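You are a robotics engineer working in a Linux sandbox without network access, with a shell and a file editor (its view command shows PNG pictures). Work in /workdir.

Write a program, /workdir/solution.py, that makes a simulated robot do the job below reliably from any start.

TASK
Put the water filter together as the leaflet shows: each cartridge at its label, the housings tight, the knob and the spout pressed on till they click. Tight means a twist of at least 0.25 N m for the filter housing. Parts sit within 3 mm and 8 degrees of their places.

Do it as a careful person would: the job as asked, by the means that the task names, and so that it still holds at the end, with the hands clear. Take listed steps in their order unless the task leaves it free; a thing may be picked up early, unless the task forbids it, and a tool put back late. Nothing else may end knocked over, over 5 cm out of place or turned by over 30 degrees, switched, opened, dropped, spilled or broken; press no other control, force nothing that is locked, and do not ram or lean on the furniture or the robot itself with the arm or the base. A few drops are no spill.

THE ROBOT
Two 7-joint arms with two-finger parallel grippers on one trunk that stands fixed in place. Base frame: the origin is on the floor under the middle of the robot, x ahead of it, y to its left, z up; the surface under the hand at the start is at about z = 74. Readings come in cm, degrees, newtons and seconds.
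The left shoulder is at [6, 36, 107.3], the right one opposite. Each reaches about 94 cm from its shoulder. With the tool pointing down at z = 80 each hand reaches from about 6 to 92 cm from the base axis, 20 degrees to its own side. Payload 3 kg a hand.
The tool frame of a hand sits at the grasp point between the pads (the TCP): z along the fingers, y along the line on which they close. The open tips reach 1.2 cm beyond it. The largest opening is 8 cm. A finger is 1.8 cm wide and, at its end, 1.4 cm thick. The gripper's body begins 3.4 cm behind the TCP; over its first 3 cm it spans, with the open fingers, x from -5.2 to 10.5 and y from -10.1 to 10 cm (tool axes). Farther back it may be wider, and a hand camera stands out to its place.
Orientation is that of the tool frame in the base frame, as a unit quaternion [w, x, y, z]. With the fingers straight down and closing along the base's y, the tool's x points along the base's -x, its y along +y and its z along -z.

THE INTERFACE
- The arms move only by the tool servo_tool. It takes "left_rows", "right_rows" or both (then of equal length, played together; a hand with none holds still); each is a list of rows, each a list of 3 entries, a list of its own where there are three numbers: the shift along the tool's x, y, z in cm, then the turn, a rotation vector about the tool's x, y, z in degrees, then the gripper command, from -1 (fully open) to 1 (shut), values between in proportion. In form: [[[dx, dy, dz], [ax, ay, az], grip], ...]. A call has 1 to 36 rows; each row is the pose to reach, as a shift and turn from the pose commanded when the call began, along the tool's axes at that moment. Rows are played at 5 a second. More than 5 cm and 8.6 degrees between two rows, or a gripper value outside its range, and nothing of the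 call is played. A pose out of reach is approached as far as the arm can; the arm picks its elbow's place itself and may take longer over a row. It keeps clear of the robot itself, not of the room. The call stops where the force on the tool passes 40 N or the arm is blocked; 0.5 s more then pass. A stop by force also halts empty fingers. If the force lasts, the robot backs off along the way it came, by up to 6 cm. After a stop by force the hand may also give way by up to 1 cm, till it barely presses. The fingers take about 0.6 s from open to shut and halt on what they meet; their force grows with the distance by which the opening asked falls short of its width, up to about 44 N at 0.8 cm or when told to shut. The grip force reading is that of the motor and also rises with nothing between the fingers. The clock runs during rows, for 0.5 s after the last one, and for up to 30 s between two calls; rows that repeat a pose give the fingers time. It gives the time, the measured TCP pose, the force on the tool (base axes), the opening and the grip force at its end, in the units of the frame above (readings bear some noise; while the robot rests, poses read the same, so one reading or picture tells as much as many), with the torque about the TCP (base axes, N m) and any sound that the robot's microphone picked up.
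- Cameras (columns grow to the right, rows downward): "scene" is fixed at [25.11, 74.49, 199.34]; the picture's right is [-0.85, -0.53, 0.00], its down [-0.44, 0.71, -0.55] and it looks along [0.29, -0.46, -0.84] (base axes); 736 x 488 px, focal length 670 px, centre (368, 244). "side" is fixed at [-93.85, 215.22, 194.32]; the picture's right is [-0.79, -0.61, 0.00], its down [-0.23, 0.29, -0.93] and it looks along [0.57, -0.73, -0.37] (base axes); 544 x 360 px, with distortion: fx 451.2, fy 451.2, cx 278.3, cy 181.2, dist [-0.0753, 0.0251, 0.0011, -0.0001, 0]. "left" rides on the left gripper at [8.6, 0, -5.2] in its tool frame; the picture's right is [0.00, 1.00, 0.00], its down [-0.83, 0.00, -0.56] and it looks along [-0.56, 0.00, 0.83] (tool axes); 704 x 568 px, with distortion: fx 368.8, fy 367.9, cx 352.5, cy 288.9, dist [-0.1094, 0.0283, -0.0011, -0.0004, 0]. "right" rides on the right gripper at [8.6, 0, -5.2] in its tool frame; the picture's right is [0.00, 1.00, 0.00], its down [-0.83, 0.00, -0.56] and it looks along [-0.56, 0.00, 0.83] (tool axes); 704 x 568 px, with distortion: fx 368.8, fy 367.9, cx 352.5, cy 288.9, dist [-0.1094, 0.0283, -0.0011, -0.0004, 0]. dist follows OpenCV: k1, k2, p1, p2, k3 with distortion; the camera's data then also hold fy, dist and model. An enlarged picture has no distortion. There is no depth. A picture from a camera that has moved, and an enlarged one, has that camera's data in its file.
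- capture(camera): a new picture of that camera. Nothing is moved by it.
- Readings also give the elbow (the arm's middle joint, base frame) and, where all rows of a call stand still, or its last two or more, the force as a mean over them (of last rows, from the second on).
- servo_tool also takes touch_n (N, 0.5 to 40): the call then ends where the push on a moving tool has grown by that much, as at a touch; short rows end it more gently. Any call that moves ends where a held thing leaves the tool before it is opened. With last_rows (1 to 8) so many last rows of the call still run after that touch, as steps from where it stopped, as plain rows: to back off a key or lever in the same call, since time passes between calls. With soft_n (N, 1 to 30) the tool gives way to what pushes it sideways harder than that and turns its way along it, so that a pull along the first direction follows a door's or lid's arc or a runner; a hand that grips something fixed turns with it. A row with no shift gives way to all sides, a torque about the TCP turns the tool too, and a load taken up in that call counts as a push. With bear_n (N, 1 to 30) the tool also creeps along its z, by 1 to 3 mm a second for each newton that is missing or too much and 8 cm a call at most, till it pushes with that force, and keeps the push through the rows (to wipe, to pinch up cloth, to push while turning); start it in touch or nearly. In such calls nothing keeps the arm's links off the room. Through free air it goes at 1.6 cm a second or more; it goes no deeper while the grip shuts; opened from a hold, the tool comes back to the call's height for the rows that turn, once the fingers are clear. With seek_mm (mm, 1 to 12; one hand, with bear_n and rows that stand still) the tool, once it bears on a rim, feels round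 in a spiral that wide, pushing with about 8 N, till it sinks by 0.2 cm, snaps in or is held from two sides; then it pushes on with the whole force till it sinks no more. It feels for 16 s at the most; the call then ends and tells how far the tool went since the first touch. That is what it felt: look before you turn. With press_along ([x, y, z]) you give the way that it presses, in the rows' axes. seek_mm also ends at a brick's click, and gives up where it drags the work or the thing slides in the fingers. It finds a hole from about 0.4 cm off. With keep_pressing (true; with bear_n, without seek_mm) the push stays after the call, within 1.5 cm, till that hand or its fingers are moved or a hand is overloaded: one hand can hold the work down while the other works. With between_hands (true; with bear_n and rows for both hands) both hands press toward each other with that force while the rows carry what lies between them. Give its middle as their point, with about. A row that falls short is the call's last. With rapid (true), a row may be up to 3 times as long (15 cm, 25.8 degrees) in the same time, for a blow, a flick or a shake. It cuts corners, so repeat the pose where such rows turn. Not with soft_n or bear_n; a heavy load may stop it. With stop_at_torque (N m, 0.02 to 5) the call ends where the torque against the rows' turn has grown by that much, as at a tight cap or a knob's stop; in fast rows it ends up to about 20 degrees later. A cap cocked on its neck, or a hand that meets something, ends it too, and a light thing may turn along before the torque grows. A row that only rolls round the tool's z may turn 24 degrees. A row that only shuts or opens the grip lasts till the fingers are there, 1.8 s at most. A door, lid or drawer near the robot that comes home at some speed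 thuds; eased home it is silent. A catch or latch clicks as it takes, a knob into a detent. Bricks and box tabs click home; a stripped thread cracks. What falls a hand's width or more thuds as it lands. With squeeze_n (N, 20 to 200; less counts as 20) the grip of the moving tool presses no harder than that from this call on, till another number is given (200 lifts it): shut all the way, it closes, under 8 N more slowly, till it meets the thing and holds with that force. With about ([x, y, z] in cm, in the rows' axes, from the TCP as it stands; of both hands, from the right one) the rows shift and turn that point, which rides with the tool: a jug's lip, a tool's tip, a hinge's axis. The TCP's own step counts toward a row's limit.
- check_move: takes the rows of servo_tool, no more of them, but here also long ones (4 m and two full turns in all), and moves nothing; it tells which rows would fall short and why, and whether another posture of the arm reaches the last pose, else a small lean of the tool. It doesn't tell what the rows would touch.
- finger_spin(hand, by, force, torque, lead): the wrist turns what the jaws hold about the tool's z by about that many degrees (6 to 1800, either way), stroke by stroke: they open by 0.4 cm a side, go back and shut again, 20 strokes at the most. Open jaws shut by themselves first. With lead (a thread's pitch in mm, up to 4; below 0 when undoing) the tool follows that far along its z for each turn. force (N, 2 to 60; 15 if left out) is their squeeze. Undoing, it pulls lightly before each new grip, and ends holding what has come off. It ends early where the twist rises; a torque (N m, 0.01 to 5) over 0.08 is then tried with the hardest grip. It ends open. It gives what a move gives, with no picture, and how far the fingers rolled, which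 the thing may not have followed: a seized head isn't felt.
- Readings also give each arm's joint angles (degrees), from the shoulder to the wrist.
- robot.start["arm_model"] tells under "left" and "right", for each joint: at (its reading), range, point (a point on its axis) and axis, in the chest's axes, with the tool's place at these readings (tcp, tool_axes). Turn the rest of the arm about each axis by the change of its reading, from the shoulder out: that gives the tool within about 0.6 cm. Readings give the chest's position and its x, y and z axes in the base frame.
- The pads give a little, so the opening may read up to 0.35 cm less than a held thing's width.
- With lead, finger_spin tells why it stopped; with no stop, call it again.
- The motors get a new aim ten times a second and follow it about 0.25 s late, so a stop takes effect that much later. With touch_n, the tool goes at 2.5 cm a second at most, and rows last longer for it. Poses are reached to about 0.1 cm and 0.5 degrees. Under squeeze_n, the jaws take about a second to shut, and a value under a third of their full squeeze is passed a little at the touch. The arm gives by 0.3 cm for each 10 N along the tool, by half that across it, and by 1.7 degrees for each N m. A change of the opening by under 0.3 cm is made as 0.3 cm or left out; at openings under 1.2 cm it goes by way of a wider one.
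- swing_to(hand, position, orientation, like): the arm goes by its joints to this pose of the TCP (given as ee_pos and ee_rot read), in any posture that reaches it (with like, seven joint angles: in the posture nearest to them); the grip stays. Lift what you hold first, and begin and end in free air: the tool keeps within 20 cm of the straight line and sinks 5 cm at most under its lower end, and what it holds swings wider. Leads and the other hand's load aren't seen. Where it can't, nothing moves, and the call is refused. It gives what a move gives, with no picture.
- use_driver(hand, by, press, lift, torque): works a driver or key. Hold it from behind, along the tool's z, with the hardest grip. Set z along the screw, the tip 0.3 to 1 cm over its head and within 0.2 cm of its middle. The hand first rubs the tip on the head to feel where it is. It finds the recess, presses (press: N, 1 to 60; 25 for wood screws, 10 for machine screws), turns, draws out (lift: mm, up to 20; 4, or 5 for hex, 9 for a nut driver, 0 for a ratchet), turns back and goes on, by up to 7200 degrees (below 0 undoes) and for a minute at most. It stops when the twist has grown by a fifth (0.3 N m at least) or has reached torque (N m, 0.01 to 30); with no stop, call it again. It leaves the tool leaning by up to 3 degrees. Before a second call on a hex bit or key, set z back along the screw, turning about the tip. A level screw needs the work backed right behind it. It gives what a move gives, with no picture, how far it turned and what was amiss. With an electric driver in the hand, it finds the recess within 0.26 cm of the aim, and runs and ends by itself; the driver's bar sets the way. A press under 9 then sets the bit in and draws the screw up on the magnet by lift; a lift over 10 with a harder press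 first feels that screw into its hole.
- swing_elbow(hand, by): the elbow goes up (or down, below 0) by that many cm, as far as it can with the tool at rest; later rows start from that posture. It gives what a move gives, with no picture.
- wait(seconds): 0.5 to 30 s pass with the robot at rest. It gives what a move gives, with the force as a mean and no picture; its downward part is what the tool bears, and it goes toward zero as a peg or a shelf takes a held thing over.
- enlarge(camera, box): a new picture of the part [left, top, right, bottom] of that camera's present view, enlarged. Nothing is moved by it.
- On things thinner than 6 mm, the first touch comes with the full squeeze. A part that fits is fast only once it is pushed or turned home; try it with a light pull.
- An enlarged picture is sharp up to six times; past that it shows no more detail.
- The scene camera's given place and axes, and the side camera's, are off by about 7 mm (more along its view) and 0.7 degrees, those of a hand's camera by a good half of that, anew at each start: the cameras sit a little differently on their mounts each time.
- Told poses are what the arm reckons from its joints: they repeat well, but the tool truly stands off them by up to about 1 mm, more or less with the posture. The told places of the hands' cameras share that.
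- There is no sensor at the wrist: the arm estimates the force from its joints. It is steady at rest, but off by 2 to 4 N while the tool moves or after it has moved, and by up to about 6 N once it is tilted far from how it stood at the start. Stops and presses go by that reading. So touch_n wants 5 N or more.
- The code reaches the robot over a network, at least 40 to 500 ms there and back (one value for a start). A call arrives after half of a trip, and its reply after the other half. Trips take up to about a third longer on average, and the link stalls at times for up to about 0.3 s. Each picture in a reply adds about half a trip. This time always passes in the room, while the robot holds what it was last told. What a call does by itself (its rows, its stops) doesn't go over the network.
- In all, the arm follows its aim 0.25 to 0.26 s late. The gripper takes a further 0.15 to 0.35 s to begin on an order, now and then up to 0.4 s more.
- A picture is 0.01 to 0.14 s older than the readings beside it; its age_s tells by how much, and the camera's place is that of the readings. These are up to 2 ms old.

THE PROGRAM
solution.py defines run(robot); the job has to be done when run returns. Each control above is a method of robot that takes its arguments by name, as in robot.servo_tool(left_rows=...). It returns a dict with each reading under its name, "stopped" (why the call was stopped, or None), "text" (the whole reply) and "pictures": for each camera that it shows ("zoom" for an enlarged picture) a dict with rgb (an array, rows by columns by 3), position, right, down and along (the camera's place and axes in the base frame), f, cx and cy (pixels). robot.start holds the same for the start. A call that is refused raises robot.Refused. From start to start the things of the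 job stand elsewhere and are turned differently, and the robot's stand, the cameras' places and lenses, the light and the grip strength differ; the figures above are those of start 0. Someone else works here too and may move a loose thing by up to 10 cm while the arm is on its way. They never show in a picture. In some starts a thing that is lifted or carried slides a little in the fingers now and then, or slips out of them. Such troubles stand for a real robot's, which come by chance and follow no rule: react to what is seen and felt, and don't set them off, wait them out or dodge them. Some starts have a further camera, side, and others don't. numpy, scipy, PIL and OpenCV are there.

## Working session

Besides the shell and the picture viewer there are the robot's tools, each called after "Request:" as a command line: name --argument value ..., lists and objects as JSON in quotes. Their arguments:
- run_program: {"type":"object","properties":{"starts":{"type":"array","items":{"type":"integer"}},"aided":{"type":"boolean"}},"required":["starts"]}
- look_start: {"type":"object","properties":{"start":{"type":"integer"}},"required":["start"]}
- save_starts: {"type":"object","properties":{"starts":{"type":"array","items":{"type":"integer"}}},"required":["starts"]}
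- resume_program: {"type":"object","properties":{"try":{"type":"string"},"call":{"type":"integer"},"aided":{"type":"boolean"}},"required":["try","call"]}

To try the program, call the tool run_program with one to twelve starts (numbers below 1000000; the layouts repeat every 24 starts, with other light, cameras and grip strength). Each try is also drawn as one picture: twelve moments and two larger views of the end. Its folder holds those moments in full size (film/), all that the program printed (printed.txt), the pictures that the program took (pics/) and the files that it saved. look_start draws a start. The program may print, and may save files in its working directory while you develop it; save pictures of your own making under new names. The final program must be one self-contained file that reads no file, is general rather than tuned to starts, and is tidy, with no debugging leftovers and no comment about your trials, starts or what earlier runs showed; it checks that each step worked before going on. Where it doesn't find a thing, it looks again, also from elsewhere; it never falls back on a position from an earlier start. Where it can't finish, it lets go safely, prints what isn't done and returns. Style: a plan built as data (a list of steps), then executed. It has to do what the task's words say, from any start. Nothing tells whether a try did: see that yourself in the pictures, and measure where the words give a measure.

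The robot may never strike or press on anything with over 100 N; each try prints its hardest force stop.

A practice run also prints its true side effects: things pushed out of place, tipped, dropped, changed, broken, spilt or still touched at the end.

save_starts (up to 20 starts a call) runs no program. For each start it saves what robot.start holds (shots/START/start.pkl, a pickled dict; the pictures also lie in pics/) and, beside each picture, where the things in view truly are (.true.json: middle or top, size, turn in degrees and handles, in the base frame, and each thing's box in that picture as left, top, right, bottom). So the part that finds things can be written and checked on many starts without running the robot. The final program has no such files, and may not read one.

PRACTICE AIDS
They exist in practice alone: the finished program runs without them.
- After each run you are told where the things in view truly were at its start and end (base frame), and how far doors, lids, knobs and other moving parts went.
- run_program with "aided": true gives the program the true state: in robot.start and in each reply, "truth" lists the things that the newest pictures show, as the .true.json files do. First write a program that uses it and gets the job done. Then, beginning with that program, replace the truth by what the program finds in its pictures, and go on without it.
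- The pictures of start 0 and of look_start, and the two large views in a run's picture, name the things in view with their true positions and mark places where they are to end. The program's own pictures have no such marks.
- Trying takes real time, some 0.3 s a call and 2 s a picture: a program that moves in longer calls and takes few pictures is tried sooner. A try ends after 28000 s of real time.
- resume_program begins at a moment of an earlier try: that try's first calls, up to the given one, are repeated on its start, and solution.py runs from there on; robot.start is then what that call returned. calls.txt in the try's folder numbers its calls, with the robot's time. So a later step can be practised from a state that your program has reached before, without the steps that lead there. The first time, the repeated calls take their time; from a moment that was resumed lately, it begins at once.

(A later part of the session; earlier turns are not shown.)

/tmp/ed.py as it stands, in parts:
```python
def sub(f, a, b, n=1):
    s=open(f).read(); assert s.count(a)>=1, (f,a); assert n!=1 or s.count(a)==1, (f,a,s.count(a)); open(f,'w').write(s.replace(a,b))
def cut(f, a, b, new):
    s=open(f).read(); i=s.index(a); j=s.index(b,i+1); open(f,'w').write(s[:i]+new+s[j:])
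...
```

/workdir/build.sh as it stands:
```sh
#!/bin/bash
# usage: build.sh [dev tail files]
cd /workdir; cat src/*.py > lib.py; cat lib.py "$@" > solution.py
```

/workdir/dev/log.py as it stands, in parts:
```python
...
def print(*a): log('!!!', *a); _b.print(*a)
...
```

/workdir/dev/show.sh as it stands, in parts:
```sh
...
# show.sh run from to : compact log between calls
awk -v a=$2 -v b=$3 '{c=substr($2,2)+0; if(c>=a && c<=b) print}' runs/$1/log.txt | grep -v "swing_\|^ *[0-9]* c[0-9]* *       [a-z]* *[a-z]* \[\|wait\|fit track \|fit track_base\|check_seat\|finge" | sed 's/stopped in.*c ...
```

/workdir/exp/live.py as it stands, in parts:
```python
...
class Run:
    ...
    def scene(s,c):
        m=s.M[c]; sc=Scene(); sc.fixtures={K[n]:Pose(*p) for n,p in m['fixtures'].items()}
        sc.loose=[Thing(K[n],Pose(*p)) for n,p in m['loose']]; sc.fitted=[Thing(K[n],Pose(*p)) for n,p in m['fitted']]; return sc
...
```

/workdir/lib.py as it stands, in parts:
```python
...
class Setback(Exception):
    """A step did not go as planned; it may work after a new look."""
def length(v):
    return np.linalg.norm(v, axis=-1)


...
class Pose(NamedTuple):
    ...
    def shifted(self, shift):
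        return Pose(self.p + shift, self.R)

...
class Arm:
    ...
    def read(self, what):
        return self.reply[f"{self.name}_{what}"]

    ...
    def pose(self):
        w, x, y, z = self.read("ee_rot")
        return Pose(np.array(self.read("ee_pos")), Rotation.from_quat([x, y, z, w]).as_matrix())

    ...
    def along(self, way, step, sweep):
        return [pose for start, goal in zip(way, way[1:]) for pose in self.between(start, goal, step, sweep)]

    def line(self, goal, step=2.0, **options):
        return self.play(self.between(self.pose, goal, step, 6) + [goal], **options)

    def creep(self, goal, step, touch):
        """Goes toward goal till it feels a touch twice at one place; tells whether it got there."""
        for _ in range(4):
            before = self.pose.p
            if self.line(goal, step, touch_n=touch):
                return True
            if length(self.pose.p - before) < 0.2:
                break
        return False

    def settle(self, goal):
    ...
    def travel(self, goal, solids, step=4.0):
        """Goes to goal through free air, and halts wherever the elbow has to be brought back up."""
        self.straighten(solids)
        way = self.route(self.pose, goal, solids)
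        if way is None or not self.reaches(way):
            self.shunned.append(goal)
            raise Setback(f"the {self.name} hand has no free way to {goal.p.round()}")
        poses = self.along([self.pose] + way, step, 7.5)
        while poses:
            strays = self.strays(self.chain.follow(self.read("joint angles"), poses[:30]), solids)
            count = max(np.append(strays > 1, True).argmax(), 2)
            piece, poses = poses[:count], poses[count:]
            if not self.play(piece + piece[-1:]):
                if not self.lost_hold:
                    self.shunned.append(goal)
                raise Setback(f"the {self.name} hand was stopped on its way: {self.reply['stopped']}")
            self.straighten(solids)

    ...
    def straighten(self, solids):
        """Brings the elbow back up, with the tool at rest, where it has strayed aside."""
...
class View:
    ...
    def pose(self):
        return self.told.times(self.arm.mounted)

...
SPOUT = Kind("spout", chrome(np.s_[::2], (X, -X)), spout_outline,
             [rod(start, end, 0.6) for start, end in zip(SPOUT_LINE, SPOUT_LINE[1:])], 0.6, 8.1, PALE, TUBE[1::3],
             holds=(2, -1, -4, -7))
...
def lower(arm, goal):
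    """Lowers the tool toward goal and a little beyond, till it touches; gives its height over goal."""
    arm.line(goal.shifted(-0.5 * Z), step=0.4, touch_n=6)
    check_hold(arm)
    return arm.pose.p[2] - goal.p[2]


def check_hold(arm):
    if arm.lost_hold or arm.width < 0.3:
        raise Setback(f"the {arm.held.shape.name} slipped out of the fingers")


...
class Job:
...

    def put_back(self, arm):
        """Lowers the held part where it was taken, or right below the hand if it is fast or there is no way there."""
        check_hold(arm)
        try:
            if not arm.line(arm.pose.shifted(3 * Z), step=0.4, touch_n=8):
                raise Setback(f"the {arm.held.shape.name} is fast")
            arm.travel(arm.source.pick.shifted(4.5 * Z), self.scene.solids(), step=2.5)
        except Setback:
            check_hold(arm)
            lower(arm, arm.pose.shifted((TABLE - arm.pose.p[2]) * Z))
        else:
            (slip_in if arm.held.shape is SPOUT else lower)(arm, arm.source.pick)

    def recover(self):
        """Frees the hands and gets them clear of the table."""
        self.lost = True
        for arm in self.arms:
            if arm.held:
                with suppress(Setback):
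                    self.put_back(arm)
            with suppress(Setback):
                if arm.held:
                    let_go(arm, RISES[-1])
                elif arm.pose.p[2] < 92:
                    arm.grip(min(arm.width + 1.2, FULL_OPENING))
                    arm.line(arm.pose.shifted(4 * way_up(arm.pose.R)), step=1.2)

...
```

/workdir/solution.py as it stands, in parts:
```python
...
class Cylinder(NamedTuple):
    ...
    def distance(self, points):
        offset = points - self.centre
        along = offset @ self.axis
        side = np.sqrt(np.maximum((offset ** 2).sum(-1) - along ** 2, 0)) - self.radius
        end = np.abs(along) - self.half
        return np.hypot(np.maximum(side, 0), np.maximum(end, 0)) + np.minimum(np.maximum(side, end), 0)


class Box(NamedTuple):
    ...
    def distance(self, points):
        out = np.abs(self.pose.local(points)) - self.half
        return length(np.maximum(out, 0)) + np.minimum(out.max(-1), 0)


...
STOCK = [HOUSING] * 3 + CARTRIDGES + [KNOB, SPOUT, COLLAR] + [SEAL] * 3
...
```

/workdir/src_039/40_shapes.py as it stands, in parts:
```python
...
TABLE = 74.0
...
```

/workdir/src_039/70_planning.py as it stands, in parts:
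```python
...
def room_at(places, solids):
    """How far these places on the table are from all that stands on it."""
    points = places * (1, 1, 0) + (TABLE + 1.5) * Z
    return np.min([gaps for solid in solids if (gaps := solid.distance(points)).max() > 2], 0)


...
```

```bash
cd /workdir; grep -n "^def see_held" -A42 src/*.py | cut -d- -f3- | cut -c1-130; for s in 138 125 121; do grep -n "left the tool" -A14 runs/039_start$s/log.txt | grep -v "swing_to\|standing_spout\|travel failed\|!!!\|track_base" | cut -c1-110; echo; done | head -90
```

```text
src/60_scene.py:179:def see_held(arm, view):
    """Corrects how the held part sits between the fingers; it may have slid there."""
    kind = arm.held.shape
    spread = {SEAL: (0.15, 0.03, 0.2, 3, 4, FIXED), SPOUT: IN_FINGERS}.get(kind, (0.4, 0.03, 0.4, FIXED, 5, FIXED))

    def fitted(x, z, angle):
        hub = arm.pose.nudged(np.array([x, 0, z, 0, angle, 0]))
        return fit_outline(hub.times(arm.held.pose), kind.outline, [view], spread,
                           (0.6, 0.45, 0.3, 0.2, 0.12, 0.1), hub=hub)

    pose, share = fitted(0, 0, 0)
    if share < 0.7 and kind is not SPOUT:
        slid = best_of(fitted(*slide) for slide in product((-1, 0, 1), (0, 0.8, 1.6, 2.4), (-8, 0, 8)))
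        if slid[1] > share + 0.25:
            pose, share = slid
    if share > 0.3:
        arm.held.pose = arm.pose.inverse().times(pose)
    elif kind is not SPOUT:
        raise Setback(f"the {kind.name} is not seen in the fingers")


def see_foot(arm, view):
    """Corrects how the spout hangs in the fingers, by its foot as it shows against the table."""
    def fitted(sideways, forward):
        hub = arm.pose.nudged(np.array([0, 0, 0, sideways, forward, 0]))
        pose, share = fit_outline(hub.times(arm.held.pose), foot_outline, [view], IN_FINGERS,
                                  (0.25, 0.15, 0.1, 0.08), hub=hub)
        return pose, share + likeness(stack([pose]), FOOT, [view])[0][0]

    pose, quality = best_of(fitted(*turns) for turns in product((-1.2, -0.6, 0, 0.6, 1.2), np.arange(-7, 7.1, 1)))
    if quality > 1:
        arm.held.pose = arm.pose.inverse().times(pose)


def at_rest(kind, pose):
    """The pose in which a part comes to rest on the table when it is let go of in this one."""
    axis = pose.R[:, 2]
    if abs(axis[2]) > 0.7:
        return Pose(np.append(pose.p[:2], TABLE + kind.half), swing(axis, np.sign(axis[2]) * Z) @ pose.R)
    return Pose(np.append(pose.p[:2], TABLE + kind.radius), swing(axis, unit(axis * (1, 1, 0))) @ pose.R)
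115:  402 c256       servo l {} [57.73 32.88 82.11] F [0.3, 2.0, 2.0] w 0.0 gf 18.9 stopped in row 7 (left han
120-  450 c297  parts (28 s cpu, total 127)
121-  450 c297       housing [ 68.78 -22.34  78.05] tilt 90 
122-  450 c297       housing [ 76.37 -49.94  76.85] tilt 90 
123-  450 c297       housing [ 74.96 -32.55  78.05] tilt 90 
124-  450 c297       sediment cartridge [83.73 25.72 75.85] tilt 90 
125-  450 c297       carbon cartridge [70.4  20.98 79.95] tilt 0 
126-  450 c297       mineral cartridge [82.33 35.3  78.75] tilt 0 
127-  450 c297       knob [ 63.09 -30.6   76.3 ] tilt 0 
128-  450 c297       spout [ 65.08 -40.49  83.3 ] tilt 1 
129-  450 c297       collar [ 54.81 -24.74  74.7 ] tilt 0 
130-  450 c297       seal [54.91 34.4  74.87] tilt 13 
131-  450 c297    move set_down left seal [54.91 34.4  74.87] cost 5.7 pick[tw 7 lean 7] put[tw 0 lean 19] [48
--
282: 1109 c641       servo r {} [ 75.54 -31.57  90.89] F [1.2, -2.4, -1.2] w 0.0 gf 14.6 stopped in row 4 (rig
287- 1161 c684  parts (24 s cpu, total 330)
288- 1161 c684       housing [ 68.81 -20.24  78.05] tilt 90 
289- 1161 c684       housing [ 76.37 -49.96  76.85] tilt 90 
290- 1161 c684       housing [ 68.96 -30.55  78.05] tilt 90 
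291- 1161 c684       knob [ 63.1  -30.61  76.3 ] tilt 0 
292- 1161 c684       spout [ 65.06 -40.49  83.3 ] tilt 1 
293- 1161 c684       collar [ 54.81 -24.74  74.7 ] tilt 0 
294- 1161 c684    move set_down right housing [ 68.81 -20.24  78.05] cost 7.8 pick[tw 0 lean 20] put[tw 105 le
296- 1201 c692    track housing [ 68.85 -20.22  78.05] tilt 90  3.8s
297- 1201 c692    move set_down right housing [ 68.85 -20.22  78.05] cost 7.7 pick[tw 0 lean 20] put[tw 105 le
298- 1212 c696    fit confirm housing [696] share 0.50 moved [-0.11 -0.02 -0.  ] [-0.    0.   -0.09] at [ 68.7

74:  265 c161       servo l {} [62.07 22.58 78.8 ] F [-1.3, -0.3, -0.4] w 5.72 gf 1.0 stopped in row 3 (left h
75-  270 c164    move fit 2 right seal [52.21 14.24 74.2 ] cost 5.5 pick[tw 0 lean 0] put[tw 1 lean 0] [64.5  
79-  287 c176    track seal [57.01 17.87 75.12] tilt 19  0.2s
80-  287 c176    move set_down right seal [57.01 17.87 75.12] cost 7.5 pick[tw 7 lean 19] put[tw 15 lean 9] [4
82-  297 c182    fit confirm seal [182] share 0.79 moved [-0.11 -0.04  0.  ] [ 0. -0.  0.] at [56.91 17.83 75.
83-  299 c183       servo r {'touch_n': 9} [56.85 15.21 77.68] F [-0.3, 2.0, 2.8] w 1.72 gf 0.1 
84-  301 c184       servo r {'touch_n': 7} [56.88 15.28 76.2 ] F [-0.6, 1.2, 2.7] w 1.72 gf 0.0 
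85-  303 c186       servo r {'squeeze_n': 40} [56.89 15.26 76.1 ] F [-0.8, 1.2, 2.1] w 0.52 gf 43.8 
86-  304 c187       wait r {'seconds': 0.5} [56.89 15.26 76.1 ] F [-0.8, 1.3, 2.1] w 0.52 gf 43.9 
87:  309 c190       servo r {} [48.04  0.96 81.5 ] F [-0.2, 2.3, 0.6] w 0.0 gf 31.9 stopped in row 10 (right h
93-  361 c236  parts (37 s cpu, total 150)
94-  361 c236       housing [ 72.9  -34.18  80.82] tilt 0 
95-  361 c236       housing [ 82.03 -38.97  76.85] tilt 90 
96-  361 c236       housing [ 80.62 -48.13  77.47] tilt 98 
97-  361 c236       sediment cartridge [81.97 20.21 78.75] tilt 0 
98-  361 c236       carbon cartridge [75.46 13.27 79.95] tilt 0 
99-  361 c236       mineral cartridge [70.18 41.95 75.85] tilt 90 
100-  361 c236       knob [ 63.34 -28.35  75.77] tilt 104 
101-  361 c236       spout [ 65.06 -50.49  83.3 ] tilt 1 
102-  361 c236       collar [ 54.49 -35.96  74.7 ] tilt 0 
103-  361 c236       seal [61.45 31.03 76.3 ] tilt 0 
--
138:  481 c299       servo l {} [61.39 31.05 78.57] F [0.2, 0.1, -0.7] w 5.72 gf 0.7 stopped in row 3 (left ha
139-  486 c302    move fit 1 right seal [51.49 22.7  74.2 ] cost 5.7 pick[tw 7 lean 0] put[tw 1 lean 0] [64.37
145-  551 c355  parts (44 s cpu, total 217)
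146-  551 c355       housing [ 72.9  -34.18  80.82] tilt 0 
147-  551 c355       housing [ 81.91 -39.14  77.08] tilt 95 
148-  551 c355       housing [ 80.57 -48.11  77.55] tilt 98 
149-  551 c355       sediment cartridge [81.98 20.21 78.75] tilt 0 
150-  551 c355       carbon cartridge [75.47 13.28 79.95] tilt 0 
151-  551 c355       mineral cartridge [70.13 42.53 75.85] tilt 90 
152-  551 c355       knob [ 63.49 -28.47  75.51] tilt 22 
--
164:  616 c378       servo l {} [45.31 -2.59 81.08] F [-0.1, -0.2, 1.6] w 0.0 gf 31.9 stopped in row 22 (left 
172-  665 c423  parts (45 s cpu, total 276)
173-  665 c423       housing [ 72.91 -34.19  80.82] tilt 0 
174-  665 c423       housing [ 82.02 -38.96  76.85] tilt 90 
175-  665 c423       housing [ 80.57 -48.12  77.54] tilt 98 
176-  665 c423       sediment cartridge [81.98 20.23 78.75] tilt 0 
177-  665 c423       carbon cartridge [75.45 13.29 79.95] tilt 0 
178-  665 c423       mineral cartridge [69.97 41.82 76.24] tilt 84 
179-  665 c423       knob [ 63.35 -28.34  75.77] tilt 106 
180-  665 c423       spout [ 65.04 -50.5   83.3 ] tilt 1 
--
365: 1527 c822       servo r {} [44.94 -0.05 95.3 ] F [-0.9, 0.7, -0.9] w 3.92 gf 0.1 stopped in row 4 (right 
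374- 1583 c873  parts (8 s cpu, total 396)
375- 1583 c873       housing [44.85  1.13 79.62] tilt 0 
376- 1583 c873       knob [ 63.36 -28.35  75.74] tilt 103 
377- 1583 c873       spout [ 65.04 -50.5   83.3 ] tilt 1 
378- 1583 c873       collar [ 54.48 -35.94  74.7 ] tilt 0 
379- 1583 c873    move fit 3 right housing [44.85  1.13 79.62] cost 0.1 pick[tw 0 lean 0] put[tw 1 lean 0] [ 6
380- 1602 c879    track housing [44.97  1.1  79.62] tilt 0  1.0s
381- 1602 c879    move fit 3 right housing [44.97  1.1  79.62] cost 0.1 pick[tw 0 lean 0] put[tw 1 lean 0] [ 6

172:  562 c335       servo l {} [80.69 32.1  99.39] F [1.1, -0.1, -0.7] w 0.05 gf 0.1 stopped in row 7 (left h
179-  608 c370  parts (17 s cpu, total 115)
180-  608 c370       housing [ 77.7  -47.61  77.76] tilt 81 
181-  608 c370       housing [ 74.91 -25.02  78.05] tilt 90 
182-  608 c370       housing [ 92.18 -35.61  76.85] tilt 90 
183-  608 c370       mineral cartridge [78.48 37.85 77.05] tilt 90 
184-  608 c370       knob [ 68.43 -24.12  76.3 ] tilt 0 
185-  608 c370       spout [ 72.11 -40.71  83.3 ] tilt 1 
186-  608 c370       collar [ 65.29 -29.19  75.36] tilt 18 
```

```bash
cd /workdir; ls runs/039_start123/film; ls runs/039_start123/d05[5-9]*; cat runs/039_start123/calls.txt | sed -n 560,580p
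```

```text
00_0s.png
01_49s.png
02_88s.png
03_179s.png
04_252s.png
05_386s.png
06_532s.png
07_817s.png
08_989s.png
09_1231s.png
10_1442s.png
11_1757s.png
runs/039_start123/d0552_track.jpg
runs/039_start123/d0555_track.jpg
runs/039_start123/d0559_confirm_housing.jpg
560 1057.8 s servo_tool
561 1059.4 s servo_tool
562 1060.4 s servo_tool
563 1061.4 s servo_tool
564 1062.4 s servo_tool
565 1064.1 s servo_tool
566 1065.2 s wait
567 1067.0 s servo_tool
568 1067.5 s check_move
569 1074.3 s servo_tool
570 1076.2 s servo_tool
571 1078.0 s swing_to
572 1080.3 s servo_tool
573 1082.7 s servo_tool
574 1083.9 s check_move
575 1087.7 s servo_tool
576 1089.1 s servo_tool
577 1090.9 s servo_tool
578 1091.2 s check_move
579 1094.3 s servo_tool
580 1095.5 s swing_to
```

```bash
cd /workdir; grep -h "travel failed" runs/039_start*/log.txt | sed 's/^ *[0-9]* c[0-9]* *//; s/stopped in row [0-9]*//' | cut -c1-110 | sort | uniq -c | sort -rn | head -30; grep -c "Traceback" runs/039_start*/log.txt; grep -h "^ *[0-9]* c[0-9]* *END" runs/039_start*/log.txt; grep -n "passed its limit" runs/039_start136/log.txt | cut -c1-200
```

```text
      4 travel failed: the right hand was stopped on its way:  (right hand): the held thing left the tool; the command
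      3 travel failed: the right hand has no free way to [ 78. -32. 106.]
      3 travel failed: the left hand was stopped on its way:  (left hand): the held thing left the tool; the commanded
      3 travel failed: the left hand has no free way to [ 78.  28. 106.]
      2 travel failed: the right hand was stopped on its way:  (right hand): the force on the tool passed its limit at
      1 travel failed: the right hand has no free way to [73. -2. 91.]
      1 travel failed: the right hand has no free way to [71. -3. 91.]
      1 travel failed: the right hand has no free way to [68.  3. 91.]
      1 travel failed: the right hand has no free way to [ 80. -31. 106.]
      1 travel failed: the right hand has no free way to [ 79. -31. 106.]
      1 travel failed: the right hand has no free way to [ 73. -55.  87.]
      1 travel failed: the right hand has no free way to [ 71. -40. 106.]
      1 travel failed: the right hand has no free way to [ 69. -41. 106.]
      1 travel failed: the right hand has no free way to [ 54. -41. 113.]
      1 travel failed: the left hand has no free way to [73.  1. 91.]
      1 travel failed: the left hand has no free way to [71. -1. 91.]
      1 travel failed: the left hand has no free way to [ 80.  29. 106.]
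      1 travel failed: the left hand has no free way to [ 79.  29. 106.]
      1 travel failed: the left hand has no free way to [ 64. -10.  91.]
      1 travel failed: the left hand has no free way to [ 62. -10.  91.]
runs/039_start120/log.txt:0
runs/039_start121/log.txt:0
runs/039_start123/log.txt:0
runs/039_start124/log.txt:0
runs/039_start125/log.txt:0
runs/039_start127/log.txt:0
runs/039_start128/log.txt:0
runs/039_start130/log.txt:0
runs/039_start136/log.txt:0
runs/039_start138/log.txt:0
runs/039_start139/log.txt:0
runs/039_start141/log.txt:0
 1426 c731  END real 4011 cpu 191
 1644 c808  END real 4448 cpu 211
 1757 c1023 END real 4818 cpu 371
 1373 c719  END real 4165 cpu 198
 2069 c1090 END real 5437 cpu 470
 1673 c835  END real 4591 cpu 251
 1358 c726  END real 4088 cpu 196
 1764 c776  END real 4516 cpu 216
 1574 c791  END real 4478 cpu 225
 1950 c1008 END real 5012 cpu 391
 1743 c780  END real 4772 cpu 222
 1820 c931  END real 4884 cpu 314
47:  213 c128       servo r {'squeeze_n': 40} [52.46 18.36 75.29] F [-1.5, -0.5, 4.8] w 0.92 gf 0.1 stopped in row 1 (right hand): the force on the tool passed its limit at 40 N (the reading
```

```bash
cd /workdir; for s in 141 136 138 139 120 121 124 125 127 128 130; do echo "$s: $(grep 'finge r\|finge l' runs/039_start$s/log.txt | sed 's/.*\] F.*gf [0-9.]* *//; s/the twist at the wrist rose to the torque asked for/T/; s/fingers rolled://' | tr '\n' ' ' | tr -s ' ') | clicks: $(grep -c 'heard.*\(snap\|click\)' runs/039_start$s/log.txt) cracks: $(grep -c 'crack' runs/039_start$s/log.txt) thuds: $(grep -c 'thud' runs/039_start$s/log.txt)"; done; sed -n 145,230p src/80_fitting.py
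```

```text
141:  720.0 T 192.0 720.0 T 182.0 720.0 T 182.0  | clicks: 2 cracks: 0 thuds: 0
136:  720.0 T 166.0 720.0 T 191.0 720.0 T 166.0  | clicks: 2 cracks: 0 thuds: 0
138:  720.0 T 191.0 720.0 T 166.0 720.0 T 191.0  | clicks: 2 cracks: 0 thuds: 0
139:  720.0 T 182.0 720.0 T 191.0 720.0 T 170.0  | clicks: 2 cracks: 0 thuds: 0
120:  720.0 T 191.0 720.0 T 191.0 720.0 T 192.0  | clicks: 2 cracks: 0 thuds: 0
121:  720.0 T 182.0 720.0 T 181.0 720.0 T 182.0  | clicks: 2 cracks: 0 thuds: 1
124:  720.0 T 181.0 720.0 T 182.0 720.0 T 181.0  | clicks: 2 cracks: 0 thuds: 0
125:  720.0 T 171.0 720.0 T 180.0 720.0 T 190.0  | clicks: 2 cracks: 0 thuds: 0
127:  720.0 T 191.0 720.0 T 423.0 720.0 T 181.0  | clicks: 2 cracks: 0 thuds: 0
128:  720.0 T 182.0 720.0 T 188.0 720.0 T 177.0  | clicks: 2 cracks: 0 thuds: 0
130:  720.0 T 170.0 720.0 T 181.0 720.0 T 190.0  | clicks: 2 cracks: 0 thuds: 0
    arm.play([arm.pose] * 15, bear_n=force, press_along=downward(arm))
    return arm.clicked


def press_on(arm, goal):
    arm.clicked = False
    slip_on(arm, goal)
    if not (clicks(arm, 25) or clicks(arm, 30)):
        raise Setback("the knob does not click")


def press_in(arm, goal):
    """Presses the spout into its socket at goal, or at one place after another round it, till it clicks.

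    Its foot mirrors the socket, so it is looked at over the table. That picture doesn't tell a
    slide along the shank from a turn; the height at which the foot meets the socket's rim does.
    """
    arm.clicked, seat = False, goal.times(arm.held.pose)

    def over(shift):
        return aim(arm, goal, seat.shifted(seat.R @ shift))

    def height():
        return arm.pose.times(arm.held.pose).p[2] - seat.p[2]

    for shift in ROUND_SOCKET:
        arm.play(arm.along([arm.pose, over(5.5 * Z), over(5.5 * Z - 5 * Y)], 1.5, 6))
        check_hold(arm)
        see_foot(arm, arm.look())
        arm.line(over(shift + 5.5 * Z), step=1.5)
        arm.settle(over(shift + 5.5 * Z))
        lower(arm, over(shift))
        if clicks(arm, 25) or height() < 1 and clicks(arm, 30):
            return
        slide = height() - SOCKET_HEIGHT - 0.1
        if height() > 1 and abs(slide) > 0.4:
            arm.held.pose = arm.held.pose.nudged(np.r_[-slide * Z, 0 * Z])
    raise Setback("the spout does not click")


class Step(NamedTuple):
    """One part to fit. Heights are counted from its seat, where its middle ends in the base's axes."""
    panel: int          # on the leaflet
    name: str
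    kind: Kind          # None for the cartridge that the label at this seat asks for
    seat: np.ndarray
    entry: float        # the height at which it is just clear of what it goes on
    rest: float         # the height to which it is lowered
    fit: Callable


PLAN = [
    *[Step(2, f"seal round neck {k + 1}", SEAL, NECKS[k] + 0.2 * Z, 2.8, 2.9, lay_round) for k in (2, 1, 0)],
    *[Step(3, f"cartridge at label {k + 1}", None, NECKS[k] + 4.75 * Z, 2.8, 0, slip_on) for k in (0, 1, 2)],
    *[Step(4, f"housing tight on neck {k + 1}", HOUSING, NECKS[k] + 6.05 * Z, 9.1, 0.75, screw_on) for k in (0, 1, 2)],
    Step(5, "knob clicked on its stem", KNOB, STEM + 1.1 * Z, 1.6, 0.3, press_on),
    Step(6, "collar over the socket", COLLAR, SOCKET + 0.7 * Z, SOCKET_HEIGHT, 0.1, slip_on),
    Step(7, "spout clicked into the socket", SPOUT, SOCKET + 8.1 * Z, SOCKET_HEIGHT, 0.1, press_in),
]
```

```bash
cd /workdir; cat > v/e1.py <<'EOF'
exec(open('dev/ed.py').read())
sub(A, '''        """Goes to goal through free air, and halts wherever the elbow has to be brought back up."""
''', '''        """Goes to goal through free air, and halts wherever the elbow has to be brought back up.

        A long part may sag in the fingers on the way, so it is brought down by touch.
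        """
''')
sub(A, '''        poses = self.along([self.pose] + way, step, 7.5)
        while poses:
            strays''', '''        by_touch = self.held and self.held.shape.half > 2
        poses = self.along([self.pose] + (way[:-1] if by_touch else way), step, 7.5)
        while poses:
            strays''')
sub(A, '''            self.straighten(solids)

    def strays(''', '''            self.straighten(solids)
        if by_touch and not self.creep(goal, 1, 12):
            raise Setback(f"the {self.held.shape.name} slipped or met something on its way down")

    def strays(''')
sub(A, '''            if length(self.pose.p - before) < 0.2:
                break
        return False
''', '''            if self.lost_hold or length(self.pose.p - before) < 0.2:
                break
        return False
''')
cut(J, '    def put_back(self, arm):', '    def recover(self):', '''    def put_back(self, arm):
        """Lowers the held part where it was taken, or where it was to go if it has got there and that is bare table.

        If it is fast, or there is no way there, it is lowered right below the hand.
        """
        check_hold(arm)
        place, put, solids = arm.source.pick, arm.source.put, self.scene.solids()
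        if length((put.p - arm.pose.p)[:2]) < 2 and room_at(put.p[None], solids)[0] > 3:
            place = put
        try:
            if not arm.line(arm.pose.shifted(3 * Z), step=0.4, touch_n=8):
                raise Setback(f"the {arm.held.shape.name} is fast")
            arm.travel(place.shifted(4.5 * Z), solids, step=2.5)
        except Setback:
            check_hold(arm)
            lower(arm, arm.pose.shifted((TABLE - arm.pose.p[2]) * Z))
        else:
            (slip_in if arm.held.shape is SPOUT else lower)(arm, place)

''')
EOF
cat dev/ed.py; python v/e1.py; diff -r src_039 src; grep -n "def room_at" -A5 src/70_planning.py; grep -n "def solids" -A12 src/60_scene.py; grep -n "^ROOM" -A8 src/40_shapes.py
```

```text
def sub(f, a, b, n=1):
    s=open(f).read(); assert s.count(a)>=1, (f,a); assert n!=1 or s.count(a)==1, (f,a,s.count(a)); open(f,'w').write(s.replace(a,b))
def cut(f, a, b, new):
    s=open(f).read(); i=s.index(a); j=s.index(b,i+1); open(f,'w').write(s[:i]+new+s[j:])
H='/workdir/src/00_head.py'; G='/workdir/src/10_geometry.py'; A='/workdir/src/20_arm.py'; V='/workdir/src/30_vision.py'; SH='/workdir/src/40_shapes.py'; P='/workdir/src/50_parts.py'; S='/workdir/src/60_scene.py'; N='/workdir/src/70_planning.py'; F='/workdir/src/80_fitting.py'; J='/workdir/src/90_job.py'
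diff -r src_039/20_arm.py src/20_arm.py
236c236
<             if length(self.pose.p - before) < 0.2:
---
>             if self.lost_hold or length(self.pose.p - before) < 0.2:
318c318,321
<         """Goes to goal through free air, and halts wherever the elbow has to be brought back up."""
---
>         """Goes to goal through free air, and halts wherever the elbow has to be brought back up.
> 
>         A long part may sag in the fingers on the way, so it is brought down by touch.
>         """
324c327,328
<         poses = self.along([self.pose] + way, step, 7.5)
---
>         by_touch = self.held and self.held.shape.half > 2
>         poses = self.along([self.pose] + (way[:-1] if by_touch else way), step, 7.5)
333a338,339
>         if by_touch and not self.creep(goal, 1, 12):
>             raise Setback(f"the {self.held.shape.name} slipped or met something on its way down")
diff -r src_039/90_job.py src/90_job.py
271c271,274
<         """Lowers the held part where it was taken, or right below the hand if it is fast or there is no way there."""
---
>         """Lowers the held part where it was taken, or where it was to go if it has got there and that is bare table.
> 
>         If it is fast, or there is no way there, it is lowered right below the hand.
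>         """
272a276,278
>         place, put, solids = arm.source.pick, arm.source.put, self.scene.solids()
>         if length((put.p - arm.pose.p)[:2]) < 2 and room_at(put.p[None], solids)[0] > 3:
>             place = put
276c282
<             arm.travel(arm.source.pick.shifted(4.5 * Z), self.scene.solids(), step=2.5)
---
>             arm.travel(place.shifted(4.5 * Z), solids, step=2.5)
281c287
<             (slip_in if arm.held.shape is SPOUT else lower)(arm, arm.source.pick)
---
>             (slip_in if arm.held.shape is SPOUT else lower)(arm, place)
135:def room_at(places, solids):
136-    """How far these places on the table are from all that stands on it."""
137-    points = places * (1, 1, 0) + (TABLE + 1.5) * Z
138-    return np.min([gaps for solid in solids if (gaps := solid.distance(points)).max() > 2], 0)
139-
140-
28:    def solids(self, without=None):
29-        things = [Thing(shape, pose) for shape, pose in self.fixtures.items()] + self.parts(without)
30-        return [solid for thing in things for solid in thing.solids()]
31-
32-    def masked(self, views, without=None):
33-        """The views with all other parts set aside."""
34-        bodies = [points for part in self.parts(without) for points in part.surfaces()]
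35-        return [view.without(bodies) for view in views]
36-
37-    def spot_base(self, views):
38-        pose, score = spot(BASE.skin, views, lattice(np.arange(48, 92, 1), np.arange(-28, 24, 1.5), (BASE_TOP,)),
39-                           np.arange(-135, -44, 6))
40-        if score < 0.6:
46:ROOM = Shape(
47-    "room",
48-    skin_of(*[patch(np.vstack([lattice(np.arange(-55, -3, 3), side * np.array([0.7, 2]), (0,)),
49-                               lattice(side * np.array([-0.7, -2]), np.r_[3:30:2, 92:115:2], (0,))]), Z, colour, 1)
50-              for side, colour in ((1, WOOD), (-1, PALE))]),
51-    lambda eye: join([segment(-55 * X, 0 * X, 40), segment(0 * Y, 118 * Y, 80)]),
52-    [block((-82, -9, -50), (9, 200, 0)), block((0.8, -9, -50), (50, 200, 200)),
53-     block((-150, -50, -50), (9, -0.8, 200))])
54-
```

```bash
cd /workdir; cat > v/e2.py <<'EOF'
exec(open('dev/ed.py').read())
sub(J, '''        if length((put.p - arm.pose.p)[:2]) < 2 and room_at(put.p[None], solids)[0] > 3:
            place = put
''', '''        bare = all(solid.distance(np.append(put.p[:2], TABLE + 3)) > 2.5 for solid in solids)
        if bare and length((put.p - arm.pose.p)[:2]) < 2:
            place = put
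''')
EOF
python v/e2.py; ./build.sh; cat > v/t.py <<'EOF'
import sys; sys.path.insert(0,'/workdir/exp')
from live import *
r=Run('039_start123'); sc=r.scene(559); solids=sc.solids()
for p in [(45,8.3),(48,0),(65.5,-5),(62.7,-12.5),(69,-12.5),(51,3)]:
    print(p, all(solid.distance(np.append(p, TABLE + 3)) > 2.5 for solid in solids), min(float(solid.distance(np.append(p, TABLE + 3))) for solid in solids))
print([ (k.name,k.half) for k in STOCK])
EOF
OMP_NUM_THREADS=1 python v/t.py; awk 'length>120' solution.py | wc -l
```

```text
(45, 8.3) True 3.0000180627455855
(48, 0) True 3.0000174315481694
(65.5, -5) False -0.4997039635440481
(62.7, -12.5) False -0.49969830312862284
(69, -12.5) False -0.49970026363989906
(51, 3) True 3.0000173332278983
[('housing', 5.62), ('housing', 5.62), ('housing', 5.62), ('sediment cartridge', 4.75), ('carbon cartridge', 4.75), ('mineral cartridge', 4.75), ('knob', 1.1), ('spout', 8.1), ('collar', 0.7), ('seal', 0.2), ('seal', 0.2), ('seal', 0.2)]
0
```

```bash
cd /workdir; cat src/00_head.py; grep -n "#" solution.py | grep -v "^[0-9]*:# ---" | cut -c1-170; python -m pyflakes solution.py 2>&1 | head
```

```text
"""Puts the three-stage water filter together as its leaflet shows.

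The hand cameras are calibrated on the base's labels, the table is surveyed, and the steps of
PLAN are carried out in order. Each part is found, stood upright if need be, fitted and looked
at again. Lengths are in cm, angles in degrees and forces in N, all in the robot's base frame.
"""
import re
from contextlib import suppress
from copy import copy
from dataclasses import dataclass
from functools import cached_property, partial
from itertools import groupby, islice, permutations, product
from typing import Callable, NamedTuple

import cv2
import numpy as np
from scipy.ndimage import gaussian_filter1d
from scipy.spatial.transform import Rotation

86:        return Pose(self.place(other.p), 1.5 * R - 0.5 * R @ R.T @ R)       # keeps rounding errors from growing
158:PARKED = np.array([36.0, 38.0, 108.0])                  # the left hand's place while the right one works
160:EASY_LOW = (-180, -180, -180, 38, -125, 6, -360)        # within these the elbow and the wrist stay bent
354:                # A seal's light hold may be told as lost when it is not; a picture decides that later.
843:# The base's axes: x along it toward the spout's end, y away from the labels, z from its top.
921:# A part's axes: z along its axis, toward the end that is up when it is fitted; from its middle.
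934:    colour: int                 # what it is spotted by
935:    anchors: np.ndarray         # where that colour is
936:    hole: float = 0.0           # the radius of a ring's hole
938:    holds: tuple = (0.0,)       # where along its axis it may be gripped; the first is for fitting it
939:    slant: int = 0              # how far the fingers may lean from its axis for that
1413:ROLL_STARTS = (-0.3, 0, 0.2)        # where a stroke meets a lying part: how many radii ahead of its top
1873:    panel: int          # on the leaflet
1875:    kind: Kind          # None for the cartridge that the label at this seat asks for
1877:    entry: float        # the height at which it is just clear of what it goes on
1878:    rest: float         # the height to which it is lowered
1900:# For the left hand, and mirrored for the right: a target from the base's middle, distance, twist and slant.
python3.13: No module named pyflakes
```

```bash
cd /workdir; ./build.sh; cp -r src src_040; cp solution.py v/solution_040.py; python -c "
import importlib.util as u; s=u.spec_from_file_location('s','solution.py'); m=u.module_from_spec(s); s.loader.exec_module(m); print(m.run, len(m.PLAN))"; md5sum solution.py; rm -rf __pycache__
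```

```text
<function run at 0x7f3713959a80> 12
c9e5660a04c250278836338710c0e0c3  solution.py
```

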